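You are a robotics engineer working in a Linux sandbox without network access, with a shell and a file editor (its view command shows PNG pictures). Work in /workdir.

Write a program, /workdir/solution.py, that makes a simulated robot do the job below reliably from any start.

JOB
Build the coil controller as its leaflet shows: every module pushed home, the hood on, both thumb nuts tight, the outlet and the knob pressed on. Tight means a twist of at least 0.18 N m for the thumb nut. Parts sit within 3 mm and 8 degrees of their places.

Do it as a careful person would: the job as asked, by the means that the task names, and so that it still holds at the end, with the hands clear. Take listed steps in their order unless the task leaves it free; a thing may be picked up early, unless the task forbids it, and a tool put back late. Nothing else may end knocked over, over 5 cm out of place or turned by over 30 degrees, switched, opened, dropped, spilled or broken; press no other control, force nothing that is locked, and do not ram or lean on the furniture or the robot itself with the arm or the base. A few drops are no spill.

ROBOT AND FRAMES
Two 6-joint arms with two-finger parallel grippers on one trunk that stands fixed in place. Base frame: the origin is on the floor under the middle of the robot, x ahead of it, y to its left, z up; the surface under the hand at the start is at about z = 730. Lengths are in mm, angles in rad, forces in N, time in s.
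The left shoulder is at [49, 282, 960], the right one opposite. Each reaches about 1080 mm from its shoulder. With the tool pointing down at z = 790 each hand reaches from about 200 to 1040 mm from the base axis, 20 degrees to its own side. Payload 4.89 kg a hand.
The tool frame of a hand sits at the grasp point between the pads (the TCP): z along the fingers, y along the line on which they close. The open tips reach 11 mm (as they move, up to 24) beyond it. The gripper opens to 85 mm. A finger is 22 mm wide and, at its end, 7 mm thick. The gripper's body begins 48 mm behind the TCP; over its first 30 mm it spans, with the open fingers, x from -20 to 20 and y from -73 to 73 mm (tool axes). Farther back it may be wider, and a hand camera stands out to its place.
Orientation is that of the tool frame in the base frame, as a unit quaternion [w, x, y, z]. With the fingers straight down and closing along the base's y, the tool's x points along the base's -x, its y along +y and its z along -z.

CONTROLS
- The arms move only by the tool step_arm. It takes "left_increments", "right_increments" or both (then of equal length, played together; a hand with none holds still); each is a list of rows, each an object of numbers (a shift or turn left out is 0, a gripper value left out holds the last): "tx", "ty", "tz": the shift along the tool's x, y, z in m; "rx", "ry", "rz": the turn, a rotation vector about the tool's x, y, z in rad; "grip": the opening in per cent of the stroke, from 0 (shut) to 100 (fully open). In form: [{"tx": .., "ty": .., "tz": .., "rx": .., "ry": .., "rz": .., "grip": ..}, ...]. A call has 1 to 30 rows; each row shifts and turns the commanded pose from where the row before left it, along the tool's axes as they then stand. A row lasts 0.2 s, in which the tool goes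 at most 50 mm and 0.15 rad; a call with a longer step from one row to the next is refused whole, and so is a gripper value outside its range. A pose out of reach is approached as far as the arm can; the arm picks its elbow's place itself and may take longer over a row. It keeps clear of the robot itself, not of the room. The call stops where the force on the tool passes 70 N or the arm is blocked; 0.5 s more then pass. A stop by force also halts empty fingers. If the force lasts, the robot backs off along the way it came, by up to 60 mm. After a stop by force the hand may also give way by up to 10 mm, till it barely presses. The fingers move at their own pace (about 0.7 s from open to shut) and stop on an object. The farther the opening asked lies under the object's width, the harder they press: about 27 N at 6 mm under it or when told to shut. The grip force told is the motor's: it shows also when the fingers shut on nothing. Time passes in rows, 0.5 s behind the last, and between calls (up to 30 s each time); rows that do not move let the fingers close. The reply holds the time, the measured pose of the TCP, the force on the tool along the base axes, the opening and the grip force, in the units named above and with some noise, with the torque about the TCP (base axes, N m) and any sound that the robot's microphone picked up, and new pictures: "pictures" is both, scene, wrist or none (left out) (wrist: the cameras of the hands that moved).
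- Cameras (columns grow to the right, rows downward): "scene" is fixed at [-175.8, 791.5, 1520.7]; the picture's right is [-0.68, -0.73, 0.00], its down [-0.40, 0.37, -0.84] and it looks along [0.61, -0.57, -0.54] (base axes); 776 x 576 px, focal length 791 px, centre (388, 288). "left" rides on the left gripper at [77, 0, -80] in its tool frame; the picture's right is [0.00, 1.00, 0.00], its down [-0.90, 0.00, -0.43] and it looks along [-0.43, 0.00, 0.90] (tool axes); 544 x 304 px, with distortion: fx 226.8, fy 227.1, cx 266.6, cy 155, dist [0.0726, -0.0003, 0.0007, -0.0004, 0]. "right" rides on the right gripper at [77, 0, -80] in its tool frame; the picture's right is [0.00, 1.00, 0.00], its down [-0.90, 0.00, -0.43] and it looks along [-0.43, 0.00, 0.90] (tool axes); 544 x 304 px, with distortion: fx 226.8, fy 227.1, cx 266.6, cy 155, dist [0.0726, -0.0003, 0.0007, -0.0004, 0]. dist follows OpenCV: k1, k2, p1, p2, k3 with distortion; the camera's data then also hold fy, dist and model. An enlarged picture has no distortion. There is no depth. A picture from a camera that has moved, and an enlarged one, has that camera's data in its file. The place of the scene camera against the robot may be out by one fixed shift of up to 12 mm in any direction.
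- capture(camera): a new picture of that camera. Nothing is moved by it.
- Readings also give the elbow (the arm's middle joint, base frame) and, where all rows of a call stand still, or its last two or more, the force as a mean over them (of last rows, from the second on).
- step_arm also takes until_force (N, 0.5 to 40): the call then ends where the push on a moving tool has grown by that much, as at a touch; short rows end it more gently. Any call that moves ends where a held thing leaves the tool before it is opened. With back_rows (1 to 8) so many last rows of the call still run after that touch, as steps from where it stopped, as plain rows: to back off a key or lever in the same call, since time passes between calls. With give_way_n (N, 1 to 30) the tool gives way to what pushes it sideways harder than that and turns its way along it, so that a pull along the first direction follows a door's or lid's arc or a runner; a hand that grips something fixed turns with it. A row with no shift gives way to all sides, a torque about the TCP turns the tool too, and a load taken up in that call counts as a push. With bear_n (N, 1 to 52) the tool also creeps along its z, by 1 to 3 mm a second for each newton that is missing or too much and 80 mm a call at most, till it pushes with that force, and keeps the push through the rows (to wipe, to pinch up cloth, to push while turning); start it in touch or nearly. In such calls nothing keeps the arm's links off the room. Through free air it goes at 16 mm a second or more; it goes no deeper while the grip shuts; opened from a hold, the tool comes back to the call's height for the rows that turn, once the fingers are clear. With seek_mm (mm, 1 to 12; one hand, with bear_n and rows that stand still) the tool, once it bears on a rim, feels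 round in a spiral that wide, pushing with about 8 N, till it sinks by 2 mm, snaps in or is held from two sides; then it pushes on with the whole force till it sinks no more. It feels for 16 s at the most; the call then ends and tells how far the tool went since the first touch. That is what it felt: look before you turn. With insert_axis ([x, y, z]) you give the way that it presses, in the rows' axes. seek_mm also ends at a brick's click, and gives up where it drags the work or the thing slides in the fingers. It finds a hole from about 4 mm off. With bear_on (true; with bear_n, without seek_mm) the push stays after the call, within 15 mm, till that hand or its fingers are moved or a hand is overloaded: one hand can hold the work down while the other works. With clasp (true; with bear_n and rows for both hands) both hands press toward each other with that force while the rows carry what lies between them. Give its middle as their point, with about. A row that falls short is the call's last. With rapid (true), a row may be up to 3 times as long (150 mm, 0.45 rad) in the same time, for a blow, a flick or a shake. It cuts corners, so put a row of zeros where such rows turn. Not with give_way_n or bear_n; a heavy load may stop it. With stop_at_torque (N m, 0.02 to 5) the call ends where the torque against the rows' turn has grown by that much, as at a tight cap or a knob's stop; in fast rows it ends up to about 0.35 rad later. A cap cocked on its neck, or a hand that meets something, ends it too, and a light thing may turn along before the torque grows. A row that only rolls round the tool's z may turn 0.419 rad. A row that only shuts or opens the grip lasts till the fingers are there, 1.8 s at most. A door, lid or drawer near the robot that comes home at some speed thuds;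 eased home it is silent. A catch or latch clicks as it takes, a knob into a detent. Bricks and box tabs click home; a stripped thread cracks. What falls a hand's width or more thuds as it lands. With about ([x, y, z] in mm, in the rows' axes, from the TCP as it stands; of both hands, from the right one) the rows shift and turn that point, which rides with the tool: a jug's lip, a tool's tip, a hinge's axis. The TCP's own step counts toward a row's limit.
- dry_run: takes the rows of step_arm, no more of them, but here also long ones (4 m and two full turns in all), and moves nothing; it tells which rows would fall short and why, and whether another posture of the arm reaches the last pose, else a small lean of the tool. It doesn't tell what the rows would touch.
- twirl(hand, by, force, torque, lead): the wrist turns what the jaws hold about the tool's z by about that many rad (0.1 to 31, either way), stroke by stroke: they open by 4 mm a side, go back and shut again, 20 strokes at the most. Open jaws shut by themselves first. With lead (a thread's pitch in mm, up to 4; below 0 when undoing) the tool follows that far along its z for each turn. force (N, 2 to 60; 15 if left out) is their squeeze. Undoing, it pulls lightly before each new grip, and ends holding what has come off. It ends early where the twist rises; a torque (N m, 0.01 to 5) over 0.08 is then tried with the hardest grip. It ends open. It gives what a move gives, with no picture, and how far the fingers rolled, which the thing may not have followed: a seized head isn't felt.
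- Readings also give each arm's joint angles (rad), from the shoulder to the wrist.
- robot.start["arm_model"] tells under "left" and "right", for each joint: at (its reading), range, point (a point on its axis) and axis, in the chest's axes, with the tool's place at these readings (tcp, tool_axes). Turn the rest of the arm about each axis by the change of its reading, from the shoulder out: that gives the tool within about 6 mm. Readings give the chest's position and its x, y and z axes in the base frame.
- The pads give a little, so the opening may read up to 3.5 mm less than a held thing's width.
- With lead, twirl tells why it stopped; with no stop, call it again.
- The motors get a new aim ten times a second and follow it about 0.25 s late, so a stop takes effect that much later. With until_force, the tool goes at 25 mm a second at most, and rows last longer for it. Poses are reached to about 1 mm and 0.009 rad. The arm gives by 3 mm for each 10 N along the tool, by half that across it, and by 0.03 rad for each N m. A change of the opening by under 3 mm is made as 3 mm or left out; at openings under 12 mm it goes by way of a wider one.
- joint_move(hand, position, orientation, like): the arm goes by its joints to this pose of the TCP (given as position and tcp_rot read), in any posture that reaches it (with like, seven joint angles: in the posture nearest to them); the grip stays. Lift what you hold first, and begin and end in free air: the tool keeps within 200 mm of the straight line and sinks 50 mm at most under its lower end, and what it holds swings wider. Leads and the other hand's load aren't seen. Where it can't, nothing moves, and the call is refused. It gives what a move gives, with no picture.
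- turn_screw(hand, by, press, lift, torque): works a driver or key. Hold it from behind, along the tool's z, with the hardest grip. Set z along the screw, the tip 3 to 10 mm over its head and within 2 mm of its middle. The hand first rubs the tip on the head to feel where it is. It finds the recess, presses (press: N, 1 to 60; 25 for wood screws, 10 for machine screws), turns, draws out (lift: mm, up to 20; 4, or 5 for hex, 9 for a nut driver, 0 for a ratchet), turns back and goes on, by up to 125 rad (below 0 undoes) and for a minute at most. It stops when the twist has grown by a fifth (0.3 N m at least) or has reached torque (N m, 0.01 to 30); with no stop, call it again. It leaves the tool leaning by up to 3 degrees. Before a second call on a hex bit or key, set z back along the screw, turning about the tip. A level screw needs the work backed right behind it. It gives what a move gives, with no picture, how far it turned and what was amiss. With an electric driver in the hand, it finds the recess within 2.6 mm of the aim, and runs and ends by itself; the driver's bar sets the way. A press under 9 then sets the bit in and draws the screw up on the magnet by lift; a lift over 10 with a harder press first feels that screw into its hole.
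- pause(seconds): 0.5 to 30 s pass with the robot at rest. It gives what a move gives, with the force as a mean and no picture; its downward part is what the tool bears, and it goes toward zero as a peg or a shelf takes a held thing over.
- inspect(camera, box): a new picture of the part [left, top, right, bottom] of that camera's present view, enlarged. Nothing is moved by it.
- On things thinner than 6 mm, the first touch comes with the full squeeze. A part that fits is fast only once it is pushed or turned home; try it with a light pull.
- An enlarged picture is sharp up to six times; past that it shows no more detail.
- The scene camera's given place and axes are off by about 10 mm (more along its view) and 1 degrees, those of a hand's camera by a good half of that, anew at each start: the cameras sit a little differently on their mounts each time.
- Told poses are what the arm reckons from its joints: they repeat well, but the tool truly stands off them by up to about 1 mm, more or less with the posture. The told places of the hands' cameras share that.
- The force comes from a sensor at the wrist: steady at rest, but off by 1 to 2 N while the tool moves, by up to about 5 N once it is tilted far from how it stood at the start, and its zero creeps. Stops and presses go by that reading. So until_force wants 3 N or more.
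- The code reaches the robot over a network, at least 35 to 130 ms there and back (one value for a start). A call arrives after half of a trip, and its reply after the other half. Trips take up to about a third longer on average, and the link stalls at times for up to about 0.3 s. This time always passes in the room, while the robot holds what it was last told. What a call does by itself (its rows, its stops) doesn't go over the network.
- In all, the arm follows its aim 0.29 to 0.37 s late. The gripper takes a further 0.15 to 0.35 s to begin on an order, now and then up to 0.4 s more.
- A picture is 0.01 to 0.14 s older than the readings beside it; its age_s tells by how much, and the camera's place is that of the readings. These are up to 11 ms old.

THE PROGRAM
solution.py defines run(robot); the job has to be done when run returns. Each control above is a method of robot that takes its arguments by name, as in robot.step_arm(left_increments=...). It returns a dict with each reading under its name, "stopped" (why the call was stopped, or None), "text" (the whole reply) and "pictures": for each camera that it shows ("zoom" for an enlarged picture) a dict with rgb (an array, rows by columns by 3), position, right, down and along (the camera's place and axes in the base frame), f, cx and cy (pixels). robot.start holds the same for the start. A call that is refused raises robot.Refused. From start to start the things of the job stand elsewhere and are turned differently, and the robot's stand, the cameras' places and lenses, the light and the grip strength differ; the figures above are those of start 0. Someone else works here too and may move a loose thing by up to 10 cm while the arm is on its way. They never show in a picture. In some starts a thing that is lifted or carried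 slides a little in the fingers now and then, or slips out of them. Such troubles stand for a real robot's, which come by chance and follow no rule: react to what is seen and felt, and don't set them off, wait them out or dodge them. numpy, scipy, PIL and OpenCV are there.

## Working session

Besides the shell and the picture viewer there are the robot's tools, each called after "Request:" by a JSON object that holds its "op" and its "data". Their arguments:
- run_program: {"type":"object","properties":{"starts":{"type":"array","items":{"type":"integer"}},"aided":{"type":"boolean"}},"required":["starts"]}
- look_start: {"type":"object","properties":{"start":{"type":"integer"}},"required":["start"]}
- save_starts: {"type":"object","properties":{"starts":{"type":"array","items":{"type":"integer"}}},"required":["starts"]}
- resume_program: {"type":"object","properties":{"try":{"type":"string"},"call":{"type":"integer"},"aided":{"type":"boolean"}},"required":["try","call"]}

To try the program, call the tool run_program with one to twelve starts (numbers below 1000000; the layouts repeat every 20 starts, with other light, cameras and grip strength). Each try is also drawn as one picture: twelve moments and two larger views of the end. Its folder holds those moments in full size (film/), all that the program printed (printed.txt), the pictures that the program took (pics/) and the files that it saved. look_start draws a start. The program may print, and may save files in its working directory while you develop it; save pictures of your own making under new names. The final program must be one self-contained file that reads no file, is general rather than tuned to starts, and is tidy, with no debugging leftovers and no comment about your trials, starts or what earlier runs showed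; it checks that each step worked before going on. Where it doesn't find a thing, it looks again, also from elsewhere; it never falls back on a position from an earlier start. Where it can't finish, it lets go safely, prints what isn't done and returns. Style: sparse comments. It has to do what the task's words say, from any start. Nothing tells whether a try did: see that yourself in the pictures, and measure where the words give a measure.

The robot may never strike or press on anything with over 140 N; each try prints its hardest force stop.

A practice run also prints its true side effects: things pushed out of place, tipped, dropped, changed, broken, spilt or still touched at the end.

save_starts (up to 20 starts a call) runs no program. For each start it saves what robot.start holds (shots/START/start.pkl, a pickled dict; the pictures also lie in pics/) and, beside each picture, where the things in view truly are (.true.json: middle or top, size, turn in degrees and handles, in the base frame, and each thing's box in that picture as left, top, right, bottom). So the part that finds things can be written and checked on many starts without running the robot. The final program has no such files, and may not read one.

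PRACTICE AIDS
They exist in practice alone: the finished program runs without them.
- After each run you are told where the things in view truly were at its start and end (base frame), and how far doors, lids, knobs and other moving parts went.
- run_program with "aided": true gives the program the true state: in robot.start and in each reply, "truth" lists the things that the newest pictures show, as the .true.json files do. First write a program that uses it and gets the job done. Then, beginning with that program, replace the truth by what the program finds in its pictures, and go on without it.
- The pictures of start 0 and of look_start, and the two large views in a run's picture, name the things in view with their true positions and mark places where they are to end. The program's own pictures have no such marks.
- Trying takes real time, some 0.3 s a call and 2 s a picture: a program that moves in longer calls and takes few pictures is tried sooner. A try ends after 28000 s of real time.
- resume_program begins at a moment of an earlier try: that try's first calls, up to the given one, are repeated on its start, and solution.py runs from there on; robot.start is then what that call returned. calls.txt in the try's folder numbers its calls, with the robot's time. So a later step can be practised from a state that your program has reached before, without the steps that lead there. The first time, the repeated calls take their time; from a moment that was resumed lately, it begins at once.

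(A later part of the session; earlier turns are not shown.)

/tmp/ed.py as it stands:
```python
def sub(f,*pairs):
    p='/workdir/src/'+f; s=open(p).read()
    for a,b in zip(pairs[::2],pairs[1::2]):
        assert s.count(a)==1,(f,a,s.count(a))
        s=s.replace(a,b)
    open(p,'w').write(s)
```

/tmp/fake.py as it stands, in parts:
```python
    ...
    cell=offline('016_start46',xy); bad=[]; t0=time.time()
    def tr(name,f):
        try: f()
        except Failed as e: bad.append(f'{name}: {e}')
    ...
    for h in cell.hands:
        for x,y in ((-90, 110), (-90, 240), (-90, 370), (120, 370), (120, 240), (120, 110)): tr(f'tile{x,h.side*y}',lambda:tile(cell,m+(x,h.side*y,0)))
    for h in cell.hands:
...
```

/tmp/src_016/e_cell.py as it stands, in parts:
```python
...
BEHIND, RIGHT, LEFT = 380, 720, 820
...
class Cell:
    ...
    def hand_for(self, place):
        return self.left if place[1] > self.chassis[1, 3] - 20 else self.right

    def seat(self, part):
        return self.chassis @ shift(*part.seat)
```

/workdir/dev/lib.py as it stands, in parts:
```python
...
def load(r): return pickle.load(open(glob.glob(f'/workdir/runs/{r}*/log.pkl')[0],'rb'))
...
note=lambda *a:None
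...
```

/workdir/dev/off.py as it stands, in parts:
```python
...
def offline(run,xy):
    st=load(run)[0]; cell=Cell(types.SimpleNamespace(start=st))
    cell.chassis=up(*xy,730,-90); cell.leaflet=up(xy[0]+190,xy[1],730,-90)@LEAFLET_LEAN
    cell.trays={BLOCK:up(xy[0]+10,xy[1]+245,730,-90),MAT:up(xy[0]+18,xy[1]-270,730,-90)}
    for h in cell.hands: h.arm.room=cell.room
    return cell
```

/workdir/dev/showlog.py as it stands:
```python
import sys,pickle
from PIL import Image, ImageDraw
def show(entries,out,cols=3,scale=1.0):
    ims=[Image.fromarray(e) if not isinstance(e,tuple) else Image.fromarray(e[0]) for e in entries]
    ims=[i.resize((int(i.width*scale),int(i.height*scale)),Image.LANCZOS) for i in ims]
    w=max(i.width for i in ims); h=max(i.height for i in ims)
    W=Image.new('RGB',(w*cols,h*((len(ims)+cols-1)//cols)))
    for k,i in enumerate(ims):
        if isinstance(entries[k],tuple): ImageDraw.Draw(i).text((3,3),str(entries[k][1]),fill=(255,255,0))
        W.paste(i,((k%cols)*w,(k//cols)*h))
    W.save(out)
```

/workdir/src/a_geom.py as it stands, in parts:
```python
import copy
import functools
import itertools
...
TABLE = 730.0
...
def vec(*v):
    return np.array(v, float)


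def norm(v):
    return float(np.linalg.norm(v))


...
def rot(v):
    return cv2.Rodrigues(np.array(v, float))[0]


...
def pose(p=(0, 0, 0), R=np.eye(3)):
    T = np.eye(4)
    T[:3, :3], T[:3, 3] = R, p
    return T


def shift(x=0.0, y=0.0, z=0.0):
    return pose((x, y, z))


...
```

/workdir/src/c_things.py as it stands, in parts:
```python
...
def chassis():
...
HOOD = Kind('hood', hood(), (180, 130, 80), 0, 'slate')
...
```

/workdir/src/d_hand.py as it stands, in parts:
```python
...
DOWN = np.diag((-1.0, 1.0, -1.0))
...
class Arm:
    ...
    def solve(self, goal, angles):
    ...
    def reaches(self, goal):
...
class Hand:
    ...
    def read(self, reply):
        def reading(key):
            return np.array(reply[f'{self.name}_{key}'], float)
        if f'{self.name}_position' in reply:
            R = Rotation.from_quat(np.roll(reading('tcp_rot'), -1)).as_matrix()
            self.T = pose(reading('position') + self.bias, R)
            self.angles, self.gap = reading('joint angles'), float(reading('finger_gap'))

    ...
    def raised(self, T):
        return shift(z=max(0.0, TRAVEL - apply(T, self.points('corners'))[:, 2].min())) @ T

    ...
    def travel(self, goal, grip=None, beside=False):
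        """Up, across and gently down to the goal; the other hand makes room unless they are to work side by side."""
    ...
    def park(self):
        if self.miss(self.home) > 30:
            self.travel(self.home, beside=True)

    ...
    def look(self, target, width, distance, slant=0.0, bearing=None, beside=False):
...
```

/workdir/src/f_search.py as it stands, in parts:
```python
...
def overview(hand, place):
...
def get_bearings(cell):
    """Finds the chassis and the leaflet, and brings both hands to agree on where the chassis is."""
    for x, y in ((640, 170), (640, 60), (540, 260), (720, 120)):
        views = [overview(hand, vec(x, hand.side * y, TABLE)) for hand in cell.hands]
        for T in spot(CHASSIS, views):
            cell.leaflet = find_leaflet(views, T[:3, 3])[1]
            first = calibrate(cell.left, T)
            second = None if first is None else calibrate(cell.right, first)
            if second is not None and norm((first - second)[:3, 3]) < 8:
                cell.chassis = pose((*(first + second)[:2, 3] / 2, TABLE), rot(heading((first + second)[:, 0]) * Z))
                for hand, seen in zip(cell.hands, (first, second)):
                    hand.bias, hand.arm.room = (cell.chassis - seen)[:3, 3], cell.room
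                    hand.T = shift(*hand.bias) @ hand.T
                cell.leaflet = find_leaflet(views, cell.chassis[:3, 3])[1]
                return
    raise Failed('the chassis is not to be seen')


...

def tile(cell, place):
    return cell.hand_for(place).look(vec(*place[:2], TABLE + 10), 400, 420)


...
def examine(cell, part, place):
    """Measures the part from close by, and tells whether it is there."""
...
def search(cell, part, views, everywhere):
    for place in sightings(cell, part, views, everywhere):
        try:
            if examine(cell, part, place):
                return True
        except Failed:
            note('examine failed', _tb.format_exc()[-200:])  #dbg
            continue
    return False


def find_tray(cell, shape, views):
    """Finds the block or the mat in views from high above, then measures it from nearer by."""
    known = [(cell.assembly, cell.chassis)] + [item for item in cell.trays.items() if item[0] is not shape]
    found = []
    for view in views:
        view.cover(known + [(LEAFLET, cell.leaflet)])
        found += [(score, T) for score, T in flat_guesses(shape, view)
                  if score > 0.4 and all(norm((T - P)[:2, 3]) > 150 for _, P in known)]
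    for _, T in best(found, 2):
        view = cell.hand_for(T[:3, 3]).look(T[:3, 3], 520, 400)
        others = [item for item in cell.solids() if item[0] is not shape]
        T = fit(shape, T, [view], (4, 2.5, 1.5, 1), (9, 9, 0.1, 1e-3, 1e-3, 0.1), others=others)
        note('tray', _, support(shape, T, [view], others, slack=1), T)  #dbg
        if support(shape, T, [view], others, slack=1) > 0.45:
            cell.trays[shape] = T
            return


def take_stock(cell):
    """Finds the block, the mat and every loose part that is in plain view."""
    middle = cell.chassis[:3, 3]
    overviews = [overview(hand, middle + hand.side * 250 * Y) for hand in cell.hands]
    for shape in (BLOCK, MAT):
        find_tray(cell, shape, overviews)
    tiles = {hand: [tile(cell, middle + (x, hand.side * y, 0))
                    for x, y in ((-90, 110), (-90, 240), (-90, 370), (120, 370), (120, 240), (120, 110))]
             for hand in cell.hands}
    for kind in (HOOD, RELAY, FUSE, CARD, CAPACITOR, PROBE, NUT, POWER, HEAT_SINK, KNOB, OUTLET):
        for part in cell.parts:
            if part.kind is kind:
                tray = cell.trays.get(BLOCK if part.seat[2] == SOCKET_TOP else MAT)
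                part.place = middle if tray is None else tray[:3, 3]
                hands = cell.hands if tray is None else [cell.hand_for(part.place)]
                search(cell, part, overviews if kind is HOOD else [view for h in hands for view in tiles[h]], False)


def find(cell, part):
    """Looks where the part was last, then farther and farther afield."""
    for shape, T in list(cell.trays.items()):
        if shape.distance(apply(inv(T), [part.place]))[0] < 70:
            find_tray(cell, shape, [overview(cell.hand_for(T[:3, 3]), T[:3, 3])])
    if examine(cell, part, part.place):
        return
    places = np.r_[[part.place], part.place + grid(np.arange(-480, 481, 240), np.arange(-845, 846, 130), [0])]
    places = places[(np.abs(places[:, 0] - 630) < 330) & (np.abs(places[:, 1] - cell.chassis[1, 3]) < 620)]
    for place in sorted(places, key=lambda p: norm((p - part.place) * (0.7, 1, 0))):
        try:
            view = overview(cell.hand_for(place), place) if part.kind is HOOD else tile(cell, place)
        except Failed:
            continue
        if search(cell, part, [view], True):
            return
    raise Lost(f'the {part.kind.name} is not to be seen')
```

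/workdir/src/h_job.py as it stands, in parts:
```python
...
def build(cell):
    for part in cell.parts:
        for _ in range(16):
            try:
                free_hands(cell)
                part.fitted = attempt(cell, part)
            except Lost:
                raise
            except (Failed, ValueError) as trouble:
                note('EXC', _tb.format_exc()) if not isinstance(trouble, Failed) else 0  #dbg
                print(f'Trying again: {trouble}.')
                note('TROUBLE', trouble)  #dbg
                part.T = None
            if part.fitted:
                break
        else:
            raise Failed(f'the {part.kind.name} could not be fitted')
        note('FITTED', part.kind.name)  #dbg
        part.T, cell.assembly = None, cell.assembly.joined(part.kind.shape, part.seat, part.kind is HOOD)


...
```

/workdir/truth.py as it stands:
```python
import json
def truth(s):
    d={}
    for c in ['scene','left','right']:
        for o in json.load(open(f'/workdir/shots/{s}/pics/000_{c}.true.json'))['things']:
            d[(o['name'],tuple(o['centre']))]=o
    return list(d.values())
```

```bash
cd /workdir && cat src/c_things.py src/c_zfind.py; cat build.py
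```

```text
# ---------------------------------------------------------------- the things of the job

SOCKET_TOP = 22.0
HOOD_SEAT = 8.8
HOOD_TOP = 60.0
PANEL = HOOD_SEAT + HOOD_TOP
DISPLAY, DISPLAY_AT = (51, 35), (0, 4)
PITCH, TIGHT = 1.0, 0.3
SOCKETS = ((56, -30, 14.7, 14.7), (29, -30, 19.8, 13.8), (-12, -30, 43.7, 9.4), (-54, -30, 20.6, 17.6),
           (47, 33, 25.8, 21.8), (8, 33, 31.8, 21.8), (-42, 33, 43.8, 21.8))
STUDS = ((-77, 6), (77, 6))
OUTLET_HOLE, KNOB_SHAFT = (-50, -38), (46, -40)


class Kind:
    """A loose part: its body stands on z = 0, has its full thickness from its waist up and shows its hue on a share
    of its surface; what goes into the socket lies below."""

    def __init__(self, name, shape, size, below, hue=None, is_round=False, labelled=False, share=0.45, waist=0):
        self.name, self.shape, self.size, self.below, self.waist = name, shape, vec(*size), below, waist
        self.hue, self.is_round, self.labelled, self.share = hue, is_round, labelled, share
        self.body = shape.surface[shape.surface[:, 2] >= 0]
        self.height = self.size[2]
        self.middle = vec(0, 0, self.height / 2)

    def centre(self, T):
        return apply(T, self.middle)

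    def about_middle(self, v):
        return shift(*self.middle) @ turn(v) @ shift(*-self.middle)

    @functools.lru_cache(None)
    def rests(self, fine):
        """The poses in which it can stand or lie, with its middle over the origin."""
        step = (4.0 if self.size[0] < 100 else 8.0) / fine / (norm(self.size) / 2)
        ends = circle(9 if self.is_round else step, np.pi)
        if self.size[0] > 100:
            faces = [(np.zeros(3), circle(step))]
        else:
            faces = [(np.zeros(3), ends), (np.pi * X, ends), (np.pi / 2 * X, circle(step))]
            faces += [] if self.is_round or self.size[0] > 3 * self.size[1] else [(np.pi / 2 * Y, circle(step))]
        poses = []
        for v, yaws in faces:
            T = turn(v) @ shift(*-self.middle)
            low = apply(T, self.shape.corners)[:, 2].min() if v.any() else T[2, 3]
            poses += [pose(-low * Z, rot(a * Z)) @ T for a in yaws]
        return poses


def pins(shape, pitch, r):
    for x in (-pitch / 2, pitch / 2):
        shape.cylinder(x, 0, r, -9, 0, tag=1, rims=(True, False))
    return shape


def can(r, z, top_r, top):
    """A cylinder with a rounded upper edge."""
    return Shape(1.2).cylinder(0, 0, r, 0, z, rims=(True, False)).cylinder(0, 0, top_r, z, top, rims=(False, True))


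def heat_sink():
    s = Shape(2.5, merge=1.8).box(0, 0, 33.9, 26, 0, 5)
    for x in np.linspace(-16.27, 16.27, 9):
        s.box(x, 0, 1.35, 26, 5, 32, edges=False)
        for side in (-1, 1):
            s.line((x + side * 0.67, -13, 32), (x + side * 0.67, 13, 32))
            for y in (-13, 13):
                s.line((x + side * 0.67, y, 5), (x + side * 0.67, y, 32))
    return pins(s, 19, 2.0)


def control_card():
    s = Shape(1.5).box(0, 0, 46, 2, 0, 33).box(0, 0, 32, 2, -9, 0, tag=1).box(0, 0, 26, 12, 14, 31)
    for x in (-14, 0, 14):
        s.box(x, 0, 8, 5, 4, 10)
    return s


def chassis():
    s = Shape(2.5).box(0, 0, 185.3, 135.4, 0, HOOD_SEAT, edges=False).rect(0, 0, 140, 104, 10.4)
    top = SOCKET_TOP - 0.4
    for x, y, w, d in SOCKETS:
        s.box(x, y, w, d, 8, top, edges=False).rect(x, y, w, d, top)
    s.ring(56, -30, 4, top).rect(29, -30, 11.8, 4.3, top).rect(-12, -30, 33.1, 3, top)
    for x, y, pitch, r in ((-54, -30, 10, 1.9), (47, 33, 13, 2.3), (8, 33, 19, 2.5), (-42, 33, 28, 2.5)):
        s.ring(x - pitch / 2, y, r, top).ring(x + pitch / 2, y, r, top)
    for x, y in STUDS:
        s.cylinder(x, y, 4.8, 8, 66, edges=False).cylinder(x, y, 2.9, 66, 80, edges=False)
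    for i, j in itertools.product((-1, 1), repeat=2):
        s.box(81.1 * i, 56.1 * j, 10.2, 10.2, 8, 27.7, edges=False)
        s.box(79.1 * i, 54.1 * j, 6.3, 6.3, 27.7, 35.8, edges=False)
    return s


def chassis_close_up():
    s = chassis().rect(0, 0, 185.3, 135.4, HOOD_SEAT)
    for i, j in itertools.product((-1, 1), repeat=2):
        for x, y, w, d in SOCKETS:
            s.line((x + i * w / 2, y + j * d / 2, 11), (x + i * w / 2, y + j * d / 2, SOCKET_TOP))
        s.rect(81.1 * i, 56.1 * j, 10.2, 10.2, HOOD_SEAT).rect(79.1 * i, 54.1 * j, 6.3, 6.3, 35.8)
        for x, y in ((86.2, 51), (76, 61.2), (86.2, 61.2)):
            s.line((x * i, y * j, HOOD_SEAT), (x * i, y * j, 27.7))
    for x, y in STUDS:
        s.cylinder(x, y, 3, 67, 79.6, rims=(False, True))
    return s


def hood():
    s = Shape(3).box(0, 0, 180, 130, 0, HOOD_TOP).box(*DISPLAY_AT, *DISPLAY, HOOD_TOP, 79.3)
    for x, y in STUDS:
        s.ring(x, y, 4.1, HOOD_TOP, tag=1)
    return s.ring(*OUTLET_HOLE, 9.15, HOOD_TOP, tag=1).cylinder(*KNOB_SHAFT, 2.8, HOOD_TOP, 73, tag=1)


def leaflet():
    s = Shape(12).box(0, 145, 420, 304, -12, 0, edges=False).rect(0, 148, 420, 297, 0).rect(151, 62, 91, 64, 0)
    for x in np.linspace(-200, 200, 5):
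        s.line((x, 8, 0), (x, 258, 0))
    for y in (8, 133, 258):
        s.line((-200, y, 0), (200, y, 0))
    return s


CHASSIS = chassis()
BLOCK = Shape(5).box(0, 0, 190, 180, 0, 16)
MAT = Shape(6).box(0, 0, 210, 240, 0, 9)
LEAFLET = leaflet()
LEAFLET_LEAN = pose((0, 0, 7), rot(1.04 * X))

RELAY = Kind('relay', pins(Shape(1.5).box(0, 0, 25.7, 23.7, 0, 29.9), 13, 2.0), (26, 24, 30), 9, 'orange',
             labelled=True)
HEAT_SINK = Kind('heat sink', heat_sink(), (34, 26, 32), 9)
POWER = Kind('power module', pins(Shape().box(0, 0, 47.7, 27.7, 0, 30.9), 28, 2.1), (48, 28, 31), 9,
             labelled=True)
FUSE = Kind('fuse', can(7.35, 20.4, 6.95, 21.6).cylinder(0, 0, 3.4, -8.5, 0, tag=1, rims=(True, False)),
            (15, 15, 22), 9, 'red', True)
PROBE = Kind('probe module', Shape(1.5).box(0, 0, 19.7, 14.7, 0, 25.9).box(0, 0, 11, 3.6, -9, 0, tag=1),
             (20, 15, 26), 9, 'yellow', labelled=True)
CARD = Kind('control card', control_card(), (46, 12, 33), 9, 'green', share=0.12, waist=14)
CAPACITOR = Kind('capacitor', pins(can(9.9, 28.5, 9.6, 29.6).ring(0, 0, 8.4, 30), 10, 1.5),
                 (20, 20, 30), 9, 'blue', True, share=0.28)
HOOD = Kind('hood', hood(), (180, 130, 80), 0, 'slate')
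NUT = Kind('thumb nut', Shape(1.2).cylinder(0, 0, 12.65, 8.1, 17.9).cylinder(0, 0, 7.7, 0, 8.1)
           .ring(0, 0, 3.4, 18).ring(0, 0, 3.4, 0), (26, 26, 18), 0, 'yellow', True, waist=8)
OUTLET = Kind('outlet', Shape(1.2).cylinder(0, 0, 12.3, 0, 12.6).ring(0, 0, 9, 13).ring(0, 0, 1.9, 13)
              .cylinder(0, 0, 8.2, -9, 0, rims=(True, False)), (25, 25, 13), 9, None, True)
KNOB = Kind('knob', can(14.9, 18.3, 12.9, 19.5), (30, 30, 20), 0, None, True)

# In the leaflet's order: each part, its seat on the chassis, and how far above that it begins to engage.
PLAN = ((RELAY, (47, 33, SOCKET_TOP), 9), (HEAT_SINK, (8, 33, SOCKET_TOP), 9), (POWER, (-42, 33, SOCKET_TOP), 9),
        (FUSE, (56, -30, SOCKET_TOP), 9), (PROBE, (29, -30, SOCKET_TOP), 9), (CARD, (-12, -30, SOCKET_TOP), 9),
        (CAPACITOR, (-54, -30, SOCKET_TOP), 9), (HOOD, (0, 0, HOOD_SEAT), 73),
        (NUT, (*STUDS[0], PANEL), 11), (NUT, (*STUDS[1], PANEL), 11),
        (OUTLET, (*OUTLET_HOLE, PANEL), 9), (KNOB, (*KNOB_SHAFT, PANEL + 0.8), 12.2))
# ---------------------------------------------------------------- finding things in pictures

def scan(shape, poses, view, slack, count):
    """The best fits anywhere in a view from straight above, at most one for each place."""
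    start = shift(*view.at_height(view.size / 2, TABLE))
    found = []
    for score, T in best([x for P in poses for x in snaps(shape, start @ P, view, 2000, slack, count=count)], 400):
        if len(found) < count and all(norm((T - P)[:2, 3]) > 25 for _, P in found):
            found.append((score, T))
    return found


def flat_guesses(shape, view):
    """Poses of a big thing that lies level on the table, with their scores."""
    for _, T in scan(shape, [turn(a * Z) for a in circle(0.06, np.pi)], view, 1, 5):
        T = best([x for a in (-0.03, 0, 0.03) for x in snaps(shape, T @ turn(a * Z), view, 16, 1)])[0][1]
        T = fit(shape, T, [view], (5, 3, 2), (9, 9, 0.1, 1e-3, 1e-3, 0.1))
        yield support(shape, T, [view]), T


def find_leaflet(views, behind):
    shifts = grid(np.arange(60, 400, 10), np.arange(-320, 320, 10), [0])
    found = []
    for a in np.arange(-0.5, 0.51, 0.05):
        T = pose(behind, rot((a - np.pi / 2) * Z)) @ LEAFLET_LEAN
        points, tangents = apply(T, LEAFLET.points[::3]) + shifts[:, None], LEAFLET.tangents[::3] @ T[:3, :3].T
        scores = sum(view.agreement(points, tangents, 2) for view in views)
        found += [(scores[k], shift(*shifts[k]) @ T) for k in np.argsort(-scores)[:6]]
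    found = [fit(LEAFLET, T, views, (7, 5, 3, 2), (9, 4, 4, 0.01, 0.03, 0.03)) for _, T in best(found, 16)]
    return best((support(LEAFLET, T, views), T) for T in found)[0]


def likeness(kind, T, views, others=()):
    """The share of the part's body that shows its colour, in the view that shows most."""
    shares = [0.0]
    for view in views:
        seen = apply(T, kind.body[~kind.shape.hides(kind.body, apply(inv(T), view.eye))])
        seen = seen[view.shows(seen, others)]
        if len(seen):
            shares.append(view.pick(view.coloured(kind.hue), seen + 0.2 * (kind.centre(T) - seen)).mean())
    return max(shares)


def gain(shape, T, views, others=()):
    """Grows with every edge that the pose explains, and falls with every one that it gets wrong."""
    count = sum(len(view.outline(shape, T, others)[0]) for view in views)
    return (support(shape, T, views, others) - 0.3) * np.sqrt(count)


def distinct(scored, count):
    """The best scored poses, no two turned alike."""
    kept = []
    for score, T in best(scored, 60):
        if len(kept) < count and all(abs(T[:3, 0] @ P[:3, 0]) < 0.96 or T[:3, 2] @ P[:3, 2] < 0.96 for _, P in kept):
            kept.append((score, T))
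    return kept


def guesses(kind, place, view, others, reach, count):
    """Poses near this place on the ground that fit one view, with their scores."""
    slack = int(np.clip(round(view.scale(place) * (1.1 if kind is not HOOD else 2)), 1, 5))
    found = [snaps(kind.shape, shift(*place) @ P, view, reach, slack, others)[0] for P in kind.rests(1.5)]
    return distinct(found, count)


def likely(kind, T, others):
    """From 0 to 1: parts seldom lean or stand on their heads, and never sink into the table or other things."""
    up = np.abs(T[2, :3])
    lean = np.arccos(min(1.0, max(up[2], norm(up[:2]) if kind.is_round else up.max())))
    depth, buried = TABLE - apply(T, kind.shape.corners)[:, 2].min(), 0.0
    for shape, P in others:
        if kind is not HOOD and shape is not MAT:
            depth = max(depth, -shape.distance(apply(inv(P) @ T, kind.body)).min())
            buried = max(buried, (shape.distance(apply(inv(P) @ T, (kind.body + kind.middle) / 2)) < 0).mean())
    doubt = lean / 2.5 + max(0.0, depth - 3) / 3 + 5 * max(0.0, buried - 0.3)
    return np.exp(-doubt) * (0.85 if T[2, 2] < -0.7 else 1.0)


def spun(kind, T, views, others):
    """The pose turned about its own axis as the pins or the label tell."""
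    if kind is CAPACITOR:
        turned = [T @ turn(a * Z) for a in circle(0.15, np.pi) - np.pi / 2]
        score, P = best((support(kind.shape, P, views, others, 1), P) for P in turned)[0]
        return P if score > max(0.3, support(kind.shape, T, views, others, 1) + 0.05) else T
    if kind.labelled:
        # The name is printed on the back half of the top.
        name = grid(np.linspace(-0.36, 0.36, 40), (0.07, 0.11, 0.15), [1]) * kind.size
        bands, contrast = (apply(T, name), apply(T, name * (1, -1, 1))), 0.0
        for view in views:
            facing = T[:3, 2] @ unit(view.eye - bands[0][0]) > 0.25
            if facing and all(view.shows(band, others).mean() > 0.7 for band in bands):
                back, front = (np.abs(np.diff(view.pick(view.smooth, band).reshape(3, -1, 3), axis=1)).mean()
                               for band in bands)
                contrast += (back - front) / (back + front + 0.05)
        return T @ turn(np.pi * Z) if contrast < -0.28 else T
    return T


def measure(kind, starts, views, others):
    """The pose that fits all views best, from guesses that fit the first."""
    def scored(T, reaches):
        T = fit(kind.shape, T, views, reaches + (1,), (6, 6, 6, 0.3, 0.3, 0.3), others=others)
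        T = fit(kind.shape, spun(kind, T, views, others), views, (0.7, 0.5), (6, 6, 6, 0.3, 0.3, 0.3), others=others)
        return gain(kind.shape, T, views, others) * likely(kind, T, others), T

    def deepened(T):
        shifts = np.arange(-22, 30, 1.0)[:, None] * unit(views[0].eye - kind.centre(T))
        scores = -1e-3 * np.linalg.norm(shifts, axis=1)
        for view in views[1:]:
            points, tangents, _ = kind.shape.edges(apply(inv(T), view.eye))
            scores += view.agreement(apply(T, points) + shifts[:, None], tangents @ T[:3, :3].T, 2)
        return shift(*shifts[np.argmax(scores)]) @ T

    def tilt(count, lean, directions):
        for _, T in distinct(found, count):
            level = heading(T[:3, np.argmin(np.abs(T[2, :3]))])
            for a in level + np.arange(directions) * 2 * np.pi / directions:
                P = T @ kind.about_middle(T[:3, :3].T @ rot(a * Z) @ X * lean * (0.27 if kind is HOOD else 1))
                found.append(scored(deepened(snap(kind.shape, P, views[0], 4 + 5 * lean, 2, others)), (2, 1.5)))

    found = [scored(deepened(T), reaches) for _, T in starts for reaches in ((1,), (3, 2, 1.5))]
    tilt(3, 0.22, 6)
    tilt(1, 0.22, 8)
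    if 0.4 < support(kind.shape, best(found)[0][1], views, others) < 0.72:
        # It may be propped up against something.
        for count, lean in ((3, 0.85), (3, 0.55), (2, 0.22), (2, np.pi / 2), (3, 0.22), (2, 0.11)):
            tilt(count, lean, 8 if kind.is_round else 4)
    found.append(scored(best(found)[0][1] @ kind.about_middle(np.pi * (Z if kind is HOOD else X)), (1,)))
    return best(found)[0][1]


def remeasure(kind, T, tool, views, others, spin):
    """The pose of a held part that may have slid or swung between the pads since it was at T; with spin, or turned."""
    pad = tool @ shift(z=15)
    slides = grid(np.arange(-9, 9.1, 1.5), [0], np.arange(-9, 16.6, 1.5))
    moved = slides @ tool[:3, :3].T
    found = []
    for a in np.linspace(-1, 1, 11) * (0.2 if kind is HOOD else 0.55):
        P, scores = pad @ turn(a * Y) @ inv(pad) @ T, -0.003 * np.linalg.norm(slides, axis=1)
        for view in views:
            points, tangents, _ = kind.shape.edges(apply(inv(P), view.eye))
            seen = np.flatnonzero(view.shows(apply(P, points), others))[::2]
            if len(seen):
                scores += view.agreement(apply(P, points[seen]) + moved[:, None], tangents[seen] @ P[:3, :3].T, 3)
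        found += [(scores[k], shift(*moved[k]) @ P) for k in np.argsort(-scores)[:2]]
    fits, loose = [], (3, 3, 3, 0.1, 0.1, 0.1 if spin else 0.01)
    for P in [T] + [P for _, P in best(found, 5)]:
        P = fit(kind.shape, P, views, (2, 1.5, 1), loose, others=others)
        P = fit(kind.shape, spun(kind, P, views, others) if spin else P, views, (0.7, 0.5, 0.4), loose, others=others)
        fits.append((gain(kind.shape, P, views, others), P))
    return best(fits)[0][1]


def is_there(kind, T, views, others):
    return (min(support(kind.shape, T, [view], others) for view in views) > (0.42 if kind.hue else 0.55)
            and likeness(kind, T, views, others) > kind.share and likely(kind, T, others) > 0.45)
import sys,glob,re
src='\n\n'.join(open(f).read() for f in sorted(glob.glob('/workdir/src/*.py')))
if sys.argv[1:]==['clean']:
    src=''.join(l for l in src.splitlines(True) if not l.rstrip().endswith('#dbg'))
else:
    for f in sys.argv[1:]: src+='\n\n'+open(f).read()
    src+='\n\n'+open('/workdir/dev/shim.py').read()
open('/workdir/solution.py','w').write(src); compile(src,'s','exec'); print(len(src.splitlines()),'lines')
```

```bash
cd /workdir && cat src/g_grasps.py; cat dev/off.py
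```

```text
# ---------------------------------------------------------------- choosing grasps

DEPTHS = (16, 12, 10)


class Grasp:
    """A way to hold a part: tool is the tool's pose in the part's axes, depth how far the tips reach over it."""

    def __init__(self, width, across, along, tips, depth, spare, cost):
        self.width, self.least, self.opening, self.depth = width, width - 4.5, width + spare, depth
        self.tool = pose(tips - tip(width) * along, frame(along, across))
        self.cost = cost + 0.15 * (9 - spare)
        self.solid = gripper(round(self.opening), round(width))
        self.manner = round(width), round(tips[2] / 4), round(3 * along[2])


def from_top(kind, depths=DEPTHS, asides=(0,)):
    turns = circle(np.pi / (12 if kind.is_round else 2))
    for a, depth, aside, spare in itertools.product(turns, depths, asides, (9, 5)):
        across = rot(a * Z) @ Y
        middle, size = (DISPLAY_AT, DISPLAY) if kind is HOOD else ((0, 0), kind.size[:2])
        width = size[0] if kind.is_round else np.abs(across[:2]) @ size
        if depth <= kind.height - 3:
            cost = 0.12 * (16 - depth) + 0.6 * max(0, 10 - depth) + 0.6 * abs(across[0]) + 0.02 * (across[1] < 0)
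            tips = vec(*middle, kind.height - depth) + aside * np.cross(across, Z)
            yield Grasp(width, across, -Z, tips, depth, spare, cost + 0.1 * abs(aside))


def from_side(kind, T, heights):
    """Grasps of a lying or upturned part, with the middle of the pads at these heights on it."""
    down = -T[2, :3]
    level = heading(down) + np.pi / 2
    turns = circle(np.pi / 2) if not kind.is_round else circle(0.4) if down[2] > 0.8 else level + vec(0, -0.3, 0.3)
    for a in turns:
        across = rot(a * Z) @ X
        inward = np.cross(across, Z)
        width, thick = (kind.size[0] if kind.is_round else np.abs(v) @ kind.size for v in (across, inward))
        for pitch, beyond, z, sign, spare in itertools.product((0, -0.35, 0.35, 0.97, 1.57), (10, 8, 5.5, 4, 2.5),
                                                               heights, (1, -1), (9, 5)):
            along = np.cos(pitch) * inward + np.sin(pitch) * Z
            covered = z + min(11 / np.cos(pitch), beyond / max(np.sin(pitch), 0.01))
            if along @ down < 0.3 or covered < 4 + kind.waist * (width < kind.size[1] + 1):
                continue
            cost = 0.2 * (10 - beyond) + 0.03 * abs(kind.height / 2 - z) + 0.5 * (sign * np.cross(across, along)[2] > 0)
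            yield Grasp(width, sign * across, along, z * Z + beyond * along, thick / 2 + beyond, spare,
                        cost + 2 * (abs(pitch) == 0.35) + 2 * (beyond < 3 and thick < 21))


def askew(kind, T):
    """Grasps across one end of a lying part that turn it a little as they shut."""
    for grasp in from_side(kind, T, (-2, kind.height + 1, kind.height + 4)):
        if grasp.opening > grasp.width + 6:
            for a in (-0.5, -0.28, 0.28, 0.5):
                skewed = copy.copy(grasp)
                grip = apply(grasp.tool, tip(grasp.width) * Z)
                end = np.clip(grip[2], 4, kind.height - 4) * Z
                skewed.tool = shift(*end) @ turn(a * grasp.tool[:3, 2]) @ shift(*-end) @ grasp.tool
                skewed.cost += 1 + 4 * abs(a)
                yield skewed


def by_ends(kind, T):
    """Grasps that only serve to take a lying part out of a tight spot."""
    down = -T[2, :3] * (1, 1, 0) + 1e-6
    along = unit(down if kind.is_round else down * (np.abs(down) == np.abs(down).max()))
    for beyond, aside, sign, spare in itertools.product((8, 5.5, 4, 2.5), (0, -3, 3, -6, 6, -8, 8), (1, -1), (9, 5)):
        tips = (kind.height - kind.below) / 2 * Z + beyond * along + aside * np.cross(Z, along)
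        grasp = Grasp(kind.height + kind.below, sign * Z, along, tips, 12 + beyond, spare,
                      1 + 0.2 * (10 - beyond) + 0.15 * abs(aside))
        grasp.least -= kind.below
        yield grasp


def tight(room, least=0.8):
    """The cost of having so little room."""
    return np.inf if room < least else max(0.0, 3.0 - room) * 2 + (20 if room < 0.8 else 0)


def cheapest(options, extra):
    """The option with the least sum of its own cost and an extra one that is dear to work out."""
    choice = np.inf, None
    for cost, option in sorted(options, key=lambda item: item[0]):
        if cost >= choice[0]:
            break
        choice = min(choice, (cost + extra(option), option), key=lambda item: item[0])
    return choice


def best_seat(cell, part, hand, tool, width, steady=False, least=0.8):
    """Of the turns in which the part fits, the one that leaves most room for a hand that holds it so: cost and pose."""
    kind, cloud = part.kind, apply(cell.chassis, cell.assembly.surface)
    turns = [0] if kind.labelled or kind is HOOD else vec(0, np.pi)
    if kind.is_round and kind is not CAPACITOR:
        turns = turns - heading(tool[:, 0])

    def cramped(P):
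        return tight(cell.clearance(gripper(round(width + 7), round(width)), cell.seat(part) @ P @ tool, cloud), least)

    def awkward(P):
        x = (cell.chassis @ P @ tool)[:3, 0]
        return 9 * (x @ hand.T[:3, 0] < 0) if steady else 0.3 * (hand.side * x[1] < 0) + 0.2 * (P[0, 0] < 0)

    return cheapest([(awkward(turn(a * Z)), turn(a * Z)) for a in turns], cramped)


def top_grasps(cell, part, hand, depths=DEPTHS):
    """The grasps with which this hand can fit the part, with their costs."""
    seats, any_turn = {}, part.kind.is_round and part.kind is not CAPACITOR
    for grasp in from_top(part.kind, depths):
        key = (grasp.depth, grasp.tool[0, 0] > 0) if any_turn else grasp.tool.round(2).tobytes()
        if key not in seats:
            seats[key] = best_seat(cell, part, hand, grasp.tool, grasp.width)[0]
        if np.isfinite(seats[key]):
            yield grasp.cost + seats[key], grasp


def partner(options, solid, tool):
    """The best of these grasps beside a hand that already holds the part with that tool pose."""
    points = apply(tool, solid.surface[np.argsort(-solid.surface[:, 2])])

    def cramped(grasp):
        for count in (200, 1200, None):
            cost = tight(grasp.solid.distance(apply(inv(grasp.tool), points[:count])).min())
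            if cost == np.inf:
                break
        return cost

    return cheapest(options, cramped)


def choose_grasp(cell, part):
    """The hand, its grasp, and what follows: 'fit' at once, 'pass' to the other hand, or 'move' to a free place."""
    kind, T = part.kind, part.T
    cloud = cell.cloud(part)
    cloud = cloud[np.linalg.norm(cloud - T[:3, 3], axis=1) < 260]
    first = cell.hand_for(T[:3, 3])

    def trouble(option):
        hand, grasp, then = option
        tool = T @ grasp.tool
        cost = 0.0
        for back in (0, 12, 30):
            cost = max(cost, tight(cell.clearance(grasp.solid, tool @ shift(z=-back), cloud, TABLE - 0.8), -1.5))
            if cost == np.inf:
                return cost
        if not (hand.arm.reaches(tool) and hand.arm.reaches(shift(z=110) @ tool)):
            return np.inf
        if then != 'pass':
            return cost
        key = hand, *(grasp.tool[2] if kind.is_round and kind is not CAPACITOR else grasp.tool.ravel()).round(2)
        if key not in partners:
            partners[key] = partner(tops[hand.other], gripper(round(grasp.width)), grasp.tool)[0]
        return cost + partners[key]

    tops, partners = {hand: list(top_grasps(cell, part, hand)) for hand in cell.hands}, {}
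    for hand in (first, first.other):
        options = [(cost, grasp, 'fit') for cost, grasp in tops[hand]]
        if kind is not HOOD:
            low, middle = max(kind.height - 25, kind.waist - 5, -1), kind.height / 2
            # Two hands cannot meet head on.
            options += [(grasp.cost + 3, grasp, 'pass') for grasp in from_side(kind, T, (low, middle))
                        if grasp.tool[2, 2] < 0.9]
            options += [(grasp.cost + 8 + 3 * part.moves, grasp, 'move') for grasp in (
                *from_side(kind, T, (-2, middle, kind.height - 3, kind.height + 3)), *from_top(kind, asides=(0, -5, 5)),
                *by_ends(kind, T), *askew(kind, T))]
        leans = [angle(T[:3, :3] @ grasp.tool[:3, 2], -Z) for _, grasp, _ in options]
        repeats = [part.tried.count(grasp.manner) for _, grasp, _ in options]
        cost, choice = cheapest([(cost + lean + 1.5 * n * (n - 1), (hand, grasp, then))
                                 for (cost, grasp, then), lean, n in zip(options, leans, repeats) if lean < 0.85],
                                trouble)
        if choice:
            note('grasp', kind.name, hand.name, choice[2], cost, choice[1].tool, choice[1].opening)  #dbg
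            return choice
    raise Failed(f'the fingers find no room at the {kind.name}')
import sys; sys.path.insert(0,'/workdir/dev')
from lib import *
import lib
def offline(run,xy):
    st=load(run)[0]; cell=Cell(types.SimpleNamespace(start=st))
    cell.chassis=up(*xy,730,-90); cell.leaflet=up(xy[0]+190,xy[1],730,-90)@LEAFLET_LEAN
    cell.trays={BLOCK:up(xy[0]+10,xy[1]+245,730,-90),MAT:up(xy[0]+18,xy[1]-270,730,-90)}
    for h in cell.hands: h.arm.room=cell.room
    return cell
```

```bash
cd /workdir && cp -r src /tmp/src_017 && cat > /tmp/e1.py <<'EOF'
exec(open('/tmp/ed.py').read())
sub('a_geom.py', "import copy\n", "import contextlib\nimport copy\n")
sub('f_search.py',
"""                    hand.T = shift(*hand.bias) @ hand.T
""",
"""                    hand.T = shift(*hand.bias) @ hand.T
                    hand.home[1, 3] = np.clip(hand.home[1, 3], *(cell.chassis[1, 3] + vec(190 - RIGHT, LEFT - 190)))
""",
"""def tile(cell, place):
    return cell.hand_for(place).look(vec(*place[:2], TABLE + 10), 400, 420)
""",
"""def survey(cell, places, wide=False):
    \"\"\"Views from above of those of the places that a camera can get to.\"\"\"
    for place in places:
        hand = cell.hand_for(place)
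        with contextlib.suppress(Failed):
            yield overview(hand, place) if wide else hand.look(vec(*place[:2], TABLE + 10), 400, 420)
""",
"""        try:
            if examine(cell, part, place):
                return True
        except Failed:
            note('examine failed', _tb.format_exc()[-200:])  #dbg
            continue
""",
"""        with contextlib.suppress(Failed):
            if examine(cell, part, place):
                return True
""",
"""        view = cell.hand_for(T[:3, 3]).look(T[:3, 3], 520, 400)
        others""",
"""        try:
            view = cell.hand_for(T[:3, 3]).look(T[:3, 3], 520, 400)
        except Failed:
            continue
        others""",
"""    overviews = [overview(hand, middle + hand.side * 250 * Y) for hand in cell.hands]
""",
"""    overviews = list(survey(cell, (middle + 250 * Y, middle - 250 * Y), True))
""",
"""    tiles = {hand: [tile(cell, middle + (x, hand.side * y, 0))
                    for x, y in ((-90, 110), (-90, 240), (-90, 370), (120, 370), (120, 240), (120, 110))]
             for hand in cell.hands}
""",
"""    spots = vec((-90, 110, 0), (-90, 240, 0), (-90, 370, 0), (120, 370, 0), (120, 240, 0), (120, 110, 0))
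    tiles = {hand: list(survey(cell, middle + spots * (1, hand.side, 1))) for hand in cell.hands}
""",
"""            find_tray(cell, shape, [overview(cell.hand_for(T[:3, 3]), T[:3, 3])])
""",
"""            find_tray(cell, shape, list(survey(cell, [T[:3, 3]], True)))
""",
"""    for place in sorted(places, key=lambda p: norm((p - part.place) * (0.7, 1, 0))):
        try:
            view = overview(cell.hand_for(place), place) if part.kind is HOOD else tile(cell, place)
        except Failed:
            continue
        if search""",
"""    for view in survey(cell, sorted(places, key=lambda p: norm((p - part.place) * (0.7, 1, 0))), part.kind is HOOD):
        if search""")
sub('h_job.py',
"            except (Failed, ValueError) as trouble:\n                note('EXC'", "            except (Failed, ValueError, IndexError) as trouble:\n                note('EXC'",
"    except (Failed, ValueError) as trouble:\n        print(f'Stopped", "    except Exception as trouble:\n        print(f'Stopped")
EOF
python3 /tmp/e1.py && python3 build.py && python3 dev/lint.py; diff -r /tmp/src_017 src
sed -i "s/lambda:tile(cell,m+(x,h.side\*y,0))/lambda:list(survey(cell,[m+(x,h.side*y,0)])) or bad.append('tile')/; s/    def tr(name,f):/    for h in cell.hands: h.home[1,3]=np.clip(h.home[1,3],*(cell.chassis[1,3]+vec(190-RIGHT,LEFT-190)))\n    def tr(name,f):/" /tmp/fake.py; timeout 550 python3 /tmp/fake.py
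```

```text
1895 lines
unused def run
undefined set()
diff -r /tmp/src_017/a_geom.py src/a_geom.py
0a1
> import contextlib
diff -r /tmp/src_017/f_search.py src/f_search.py
48a49
>                     hand.home[1, 3] = np.clip(hand.home[1, 3], *(cell.chassis[1, 3] + vec(190 - RIGHT, LEFT - 190)))
83,84c84,89
< def tile(cell, place):
<     return cell.hand_for(place).look(vec(*place[:2], TABLE + 10), 400, 420)
---
> def survey(cell, places, wide=False):
>     """Views from above of those of the places that a camera can get to."""
>     for place in places:
>         hand = cell.hand_for(place)
>         with contextlib.suppress(Failed):
>             yield overview(hand, place) if wide else hand.look(vec(*place[:2], TABLE + 10), 400, 420)
152c157
<         try:
---
>         with contextlib.suppress(Failed):
155,157d159
<         except Failed:
<             note('examine failed', _tb.format_exc()[-200:])  #dbg
<             continue
170c172,175
<         view = cell.hand_for(T[:3, 3]).look(T[:3, 3], 520, 400)
---
>         try:
>             view = cell.hand_for(T[:3, 3]).look(T[:3, 3], 520, 400)
>         except Failed:
>             continue
182c187
<     overviews = [overview(hand, middle + hand.side * 250 * Y) for hand in cell.hands]
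---
>     overviews = list(survey(cell, (middle + 250 * Y, middle - 250 * Y), True))
185,187c190,191
<     tiles = {hand: [tile(cell, middle + (x, hand.side * y, 0))
<                     for x, y in ((-90, 110), (-90, 240), (-90, 370), (120, 370), (120, 240), (120, 110))]
<              for hand in cell.hands}
---
>     spots = vec((-90, 110, 0), (-90, 240, 0), (-90, 370, 0), (120, 370, 0), (120, 240, 0), (120, 110, 0))
>     tiles = {hand: list(survey(cell, middle + spots * (1, hand.side, 1))) for hand in cell.hands}
201c205
<             find_tray(cell, shape, [overview(cell.hand_for(T[:3, 3]), T[:3, 3])])
---
>             find_tray(cell, shape, list(survey(cell, [T[:3, 3]], True)))
206,210c210
<     for place in sorted(places, key=lambda p: norm((p - part.place) * (0.7, 1, 0))):
<         try:
<             view = overview(cell.hand_for(place), place) if part.kind is HOOD else tile(cell, place)
<         except Failed:
<             continue
---
>     for view in survey(cell, sorted(places, key=lambda p: norm((p - part.place) * (0.7, 1, 0))), part.kind is HOOD):
diff -r /tmp/src_017/h_job.py src/h_job.py
274c274
<             except (Failed, ValueError) as trouble:
---
>             except (Failed, ValueError, IndexError) as trouble:
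293c293
<     except (Failed, ValueError) as trouble:
---
>     except Exception as trouble:
(558, -120) 3 []
(558, 180) 3 []
(608, -170) 3 []
(708, -120) 3 []
(708, 180) 3 ['seat2right: the right hand finds no way', 'seat8right: the right hand finds no way']
(758, 30) 3 []
(758, -120) 3 ['seat0left: the left hand finds no way', 'seat9left: the left hand finds no way']
(758, 180) 4 ['cal: the right camera cannot get there', 'seat0right: the right hand finds no way', 'seat2right: the right hand finds no way', 'seat6right: the right hand finds no way', 'seat8right: the right hand finds no way']
(658, 230) 5 ['ov2: the right hand finds no way', 'seat0left: the right hand finds no way', 'seat2left: the right hand finds no way', 'seat3left: the right hand finds no way', 'seat6left: the right hand finds no way', 'seat8left: the right hand finds no way', 'seat9left: the right hand finds no way', 'seat2right: the right hand finds no way', 'seat8right: the right hand finds no way', 'retire: the right hand finds no way']
```

```bash
cd /workdir && sed -i "s/^for xy in .*/for xy in [(x,y) for x in (598,658,718) for y in (-90,30,145)]:/" /tmp/fake.py && timeout 550 python3 /tmp/fake.py; python3 build.py clean; grep -n "dbg\|note(\|keep(\|open(\|truth\|_CALLS" solution.py; grep -n "#" solution.py; awk 'length>120' solution.py; python3 -m pyflakes solution.py 2>&1 | head
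```

```text
(598, -90) 3 []
(598, 30) 3 []
(598, 145) 3 []
(658, -90) 3 []
(658, 30) 3 []
(658, 145) 2 []
(718, -90) 2 []
(718, 30) 2 []
(718, 145) 3 ['seat2right: the right hand finds no way', 'seat8right: the right hand finds no way']
1827 lines
15:# ---------------------------------------------------------------- poses
99:# ---------------------------------------------------------------- shapes
199:            # Edges that lie behind each other count once.
238:# ---------------------------------------------------------------- pictures
424:# ---------------------------------------------------------------- fitting shapes to pictures
521:# ---------------------------------------------------------------- the things of the job
669:# In the leaflet's order: each part, its seat on the chassis, and how far above that it begins to engage.
677:# ---------------------------------------------------------------- finding things in pictures
762:        # The name is printed on the back half of the top.
801:        # It may be propped up against something.
835:# ---------------------------------------------------------------- arms and hands
1081:# ---------------------------------------------------------------- the work place
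1083:# The bench stands in a corner: how far from the chassis the arms may go, behind it, to its right and to its left.
1163:# ---------------------------------------------------------------- looking for things
1300:        # Hidden pins lie as they were set down, or else along the block's length.
1370:# ---------------------------------------------------------------- choosing grasps
1529:            # Two hands cannot meet head on.
1545:# ---------------------------------------------------------------- handling parts
1642:# ---------------------------------------------------------------- fitting parts
python3.13: No module named pyflakes
```

```bash
cd /workdir && python3 build.py && cat > /tmp/f2.py <<'EOF'
exec(open('/tmp/fake.py').read().split('for xy in')[0])
for xy in [(708,130),(718,145),(708,180)]:
    cell=offline('016_start46',xy)
    for h in cell.hands: h.home[1,3]=np.clip(h.home[1,3],*(cell.chassis[1,3]+vec(190-RIGHT,LEFT-190)))
    h=cell.right
    for k in (2,8,9,10,11):
        S=cell.seat(cell.parts[k]); out=[]
        for a in np.arange(0,8)*np.pi/4:
            g=S@shift(z=70)@pose(R=rot(a*Z)@DOWN)
            cell.left.park(); h.park()
            try: h.travel(g,30); ok='ok'
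            except Failed as e: ok='--'
            q=h.arm.solve(h.raised(g),h.arm.rest.copy())
            out.append(ok+('R' if h.arm.reaches(g) else 'r')+('R' if h.arm.reaches(h.raised(g)) else 'r'))
        print(xy,k,S[:3,3].round(),out, None if q is None else q.round(2))
print(h.arm.range)
EOF
timeout 500 python3 /tmp/f2.py
```

```text
1895 lines
(708, 130) 2 [741. 172. 752.] ['okRr', 'okRr', 'okRr', 'okRr', 'okRr', 'okRr', 'okRr', 'okRr'] [0.57 1.23 0.33 1.56 1.57 2.92]
(708, 130) 8 [714. 207. 799.] ['okrr', 'okrr', 'okrr', 'okrr', 'okrr', 'okrr', 'okrr', 'okrr'] [0.62 1.26 0.26 1.52 1.57 2.97]
(708, 130) 9 [714.  53. 799.] ['okRR', 'okRR', 'okRR', 'okRR', 'okRR', 'okRR', 'okRR', 'okRR'] [0.46 0.87 1.03 1.89 1.57 2.82]
(708, 130) 10 [670. 180. 799.] ['okRR', 'okRR', 'okRR', 'okRR', 'okRR', 'okRR', 'okRR', 'okrr'] [0.62 1.01 0.75 1.76 1.57 2.98]
(708, 130) 11 [668.  84. 800.] ['okRR', 'okRR', 'okRR', 'okRR', 'okRR', 'okRR', 'okRR', 'okRR'] [0.52 0.82 1.11 1.93 1.57 2.88]
(718, 145) 2 [751. 187. 752.] ['--rr', '--rr', '--rr', '--rr', '--rr', '--rr', '--rr', '--rr'] None
(718, 145) 8 [724. 222. 799.] ['--rr', '--rr', '--rr', '--rr', '--rr', '--rr', '--rr', '--rr'] None
(718, 145) 9 [724.  68. 799.] ['okRR', 'okRR', 'okRR', 'okRR', 'okRR', 'okRR', 'okRR', 'okRR'] [0.47 0.91 0.94 1.85 1.57 2.83]
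(718, 145) 10 [680. 195. 799.] ['okRR', 'okRR', 'okRR', 'okRR', 'okRR', 'okRR', 'okRR', 'okrr'] [0.63 1.08 0.62 1.7  1.57 2.98]
(718, 145) 11 [678.  99. 800.] ['okRR', 'okRR', 'okRR', 'okRR', 'okRR', 'okRR', 'okRR', 'okRR'] [0.53 0.87 1.03 1.89 1.57 2.89]
(708, 180) 2 [741. 222. 752.] ['--rr', '--rr', '--rr', '--rr', '--rr', '--rr', '--rr', '--rr'] None
(708, 180) 8 [714. 257. 799.] ['--rr', '--rr', '--rr', '--rr', '--rr', '--rr', '--rr', '--rr'] None
(708, 180) 9 [714. 103. 799.] ['okRR', 'okRR', 'okRR', 'okRR', 'okRR', 'okRR', 'okRR', 'okRR'] [0.51 0.95 0.87 1.82 1.57 2.87]
(708, 180) 10 [670. 230. 799.] ['okRR', 'okRR', 'okRR', 'okRR', 'okRR', 'okRR', 'okRR', 'okrr'] [0.67 1.16 0.46 1.62 1.57 3.02]
(708, 180) 11 [668. 134. 800.] ['okRR', 'okRR', 'okRR', 'okRR', 'okRR', 'okRR', 'okRR', 'okRR'] [0.58 0.91 0.95 1.86 1.57 2.93]
[[-2.967  2.967]
 [-1.658  1.955]
 [ 0.035  2.862]
 [-1.152  4.765]
 [-2.967  2.967]
 [-3.054  3.054]]
```

```bash
cd /workdir && cat dev/lib.py | head -40; ls shots | head -30; python3 - <<'EOF'
import json,glob
for s in range(20):
    fs=glob.glob(f'/workdir/shots/{s}/pics/*scene*.true.json') or glob.glob(f'/workdir/shots/{s}/*scene*.true.json')
    if not fs: print(s,'none'); continue
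    d=json.load(open(fs[0]))
    if s==0: print(str(d)[:600])
EOF
```

```text
import sys,glob,pickle,time,types
sys.path.insert(0,'/workdir/dev')
exec(compile(''.join(open(f).read()+'\n\n' for f in sorted(glob.glob('/workdir/src/*.py'))),'src','exec'))
from showlog import show
np.set_printoptions(suppress=True,precision=3,linewidth=170)
def H(n=''): return types.SimpleNamespace(mount=MOUNT.copy(),balance=np.ones(3,np.float32),name=n,bias=np.zeros(3))
def mkview(e,hand):
    p=e['pic']; R=frame(p['along'],p['down'])@MOUNT[:3,:3].T
    return View(p['rgb'],p['f'],vec(p['cx'],p['cy']),pose(e['p'],R),hand,e['gap'])
def overlay(view,*items,z=2,others=()):
    im=cv2.resize(view.rgb,None,fx=z,fy=z,interpolation=cv2.INTER_CUBIC)
    for shape,T in items:
        _,u,n,_=view.outline(shape,T,others)
        for (x,y),(a,b) in zip(u,n):
            f=lambda x,y:(int(((x+.5)*z-.5)*16),int(((y+.5)*z-.5)*16))
            cv2.line(im,f(x-b*.7,y+a*.7),f(x+b*.7,y-a*.7),(0,255,255),1,cv2.LINE_AA,4)
    return im
def up(x,y,z,yaw): return pose((x,y,z),rot(np.radians(yaw)*Z))
def load(r): return pickle.load(open(glob.glob(f'/workdir/runs/{r}*/log.pkl')[0],'rb'))
def plane(view,T,xr,yr,s=3,grid=10,gamma=0.6):
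    x,y=np.meshgrid(np.arange(*xr,1/s),np.arange(yr[1],yr[0],-1/s))
    u=view.project(apply(T,np.dstack([x,y,0*x]))).astype(np.float32)
    im=cv2.remap((255*(view.rgb/255.)**gamma).astype(np.uint8),u[...,0],u[...,1],cv2.INTER_CUBIC); o=im.copy()
    for v in range(-400,400,grid):
        a=int((v-xr[0])*s); b=int((yr[1]-v)*s)
        cv2.line(o,(a,0),(a,2000),(0,255,255),1); cv2.line(o,(0,b),(2000,b),(0,255,255),1)
    im=cv2.addWeighted(im,.8,o,.2,0)
    for v in range(-400,400,2*grid):
        cv2.putText(im,str(v),(int((v-xr[0])*s)-8,im.shape[0]-3),0,.35,(255,0,0)); cv2.putText(im,str(v),(0,int((yr[1]-v)*s)+3),0,.35,(255,0,0))
    return im

SETS={int(f.split('start')[1].split('/')[0]):f for f in glob.glob('/workdir/runs/00[89]_*/log.pkl')}
def dataset(s,cal=True):
    K=pickle.load(open(SETS[s],'rb'))[2]; hands={n:H(n) for n in('left','right')}; out={}; C=None; bias={'left':0,'right':0}
    if cal:
        D=pickle.load(open('/tmp/cal.pkl','rb'))[s]; C=D['left'][1].copy(); C[2,3]=730
        for n in hands: hands[n].mount,T,hands[n].balance=D[n]; hands[n].bias=C[:3,3]-T[:3,3]
    for tag,n,rgb,f,c,tool,gap in K:
        out.setdefault((tag,n) if isinstance(tag,str) else tag,[]).append(View(rgb,f,c,tool,hands[n],gap))
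    return out,C
0
1
10
11
12
13
14
15
16
17
18
19
2
3
4
5
6
7
8
9
{'time_s': 0.0, 'things': [{'name': 'controller hood', 'centre': [656.0, -237.0, 779.0], 'size': [180.0, 130.0, 80.0], 'yaw': -86.0, 'tilt': 0, 'foot_top_z': [739.0, 819.0], 'box': [427, 217, 541, 303]}, {'name': 'power module', 'centre': [558.0, 325.0, 757.0], 'size': [48.0, 28.0, 40.0], 'yaw': -90.0, 'tilt': 0, 'foot_top_z': [737.0, 777.0], 'box': [252, 403, 292, 444]}, {'name': 'heat sink', 'centre': [618.0, 267.0, 757.0], 'size': [34.0, 26.0, 41.0], 'yaw': -90.0, 'tilt': 0, 'foot_top_z': [737.0, 778.0], 'box': [265, 368, 295, 402]}, {'name': 'relay', 'centre': [678.0, 255.0, 756.0], 'size'
```

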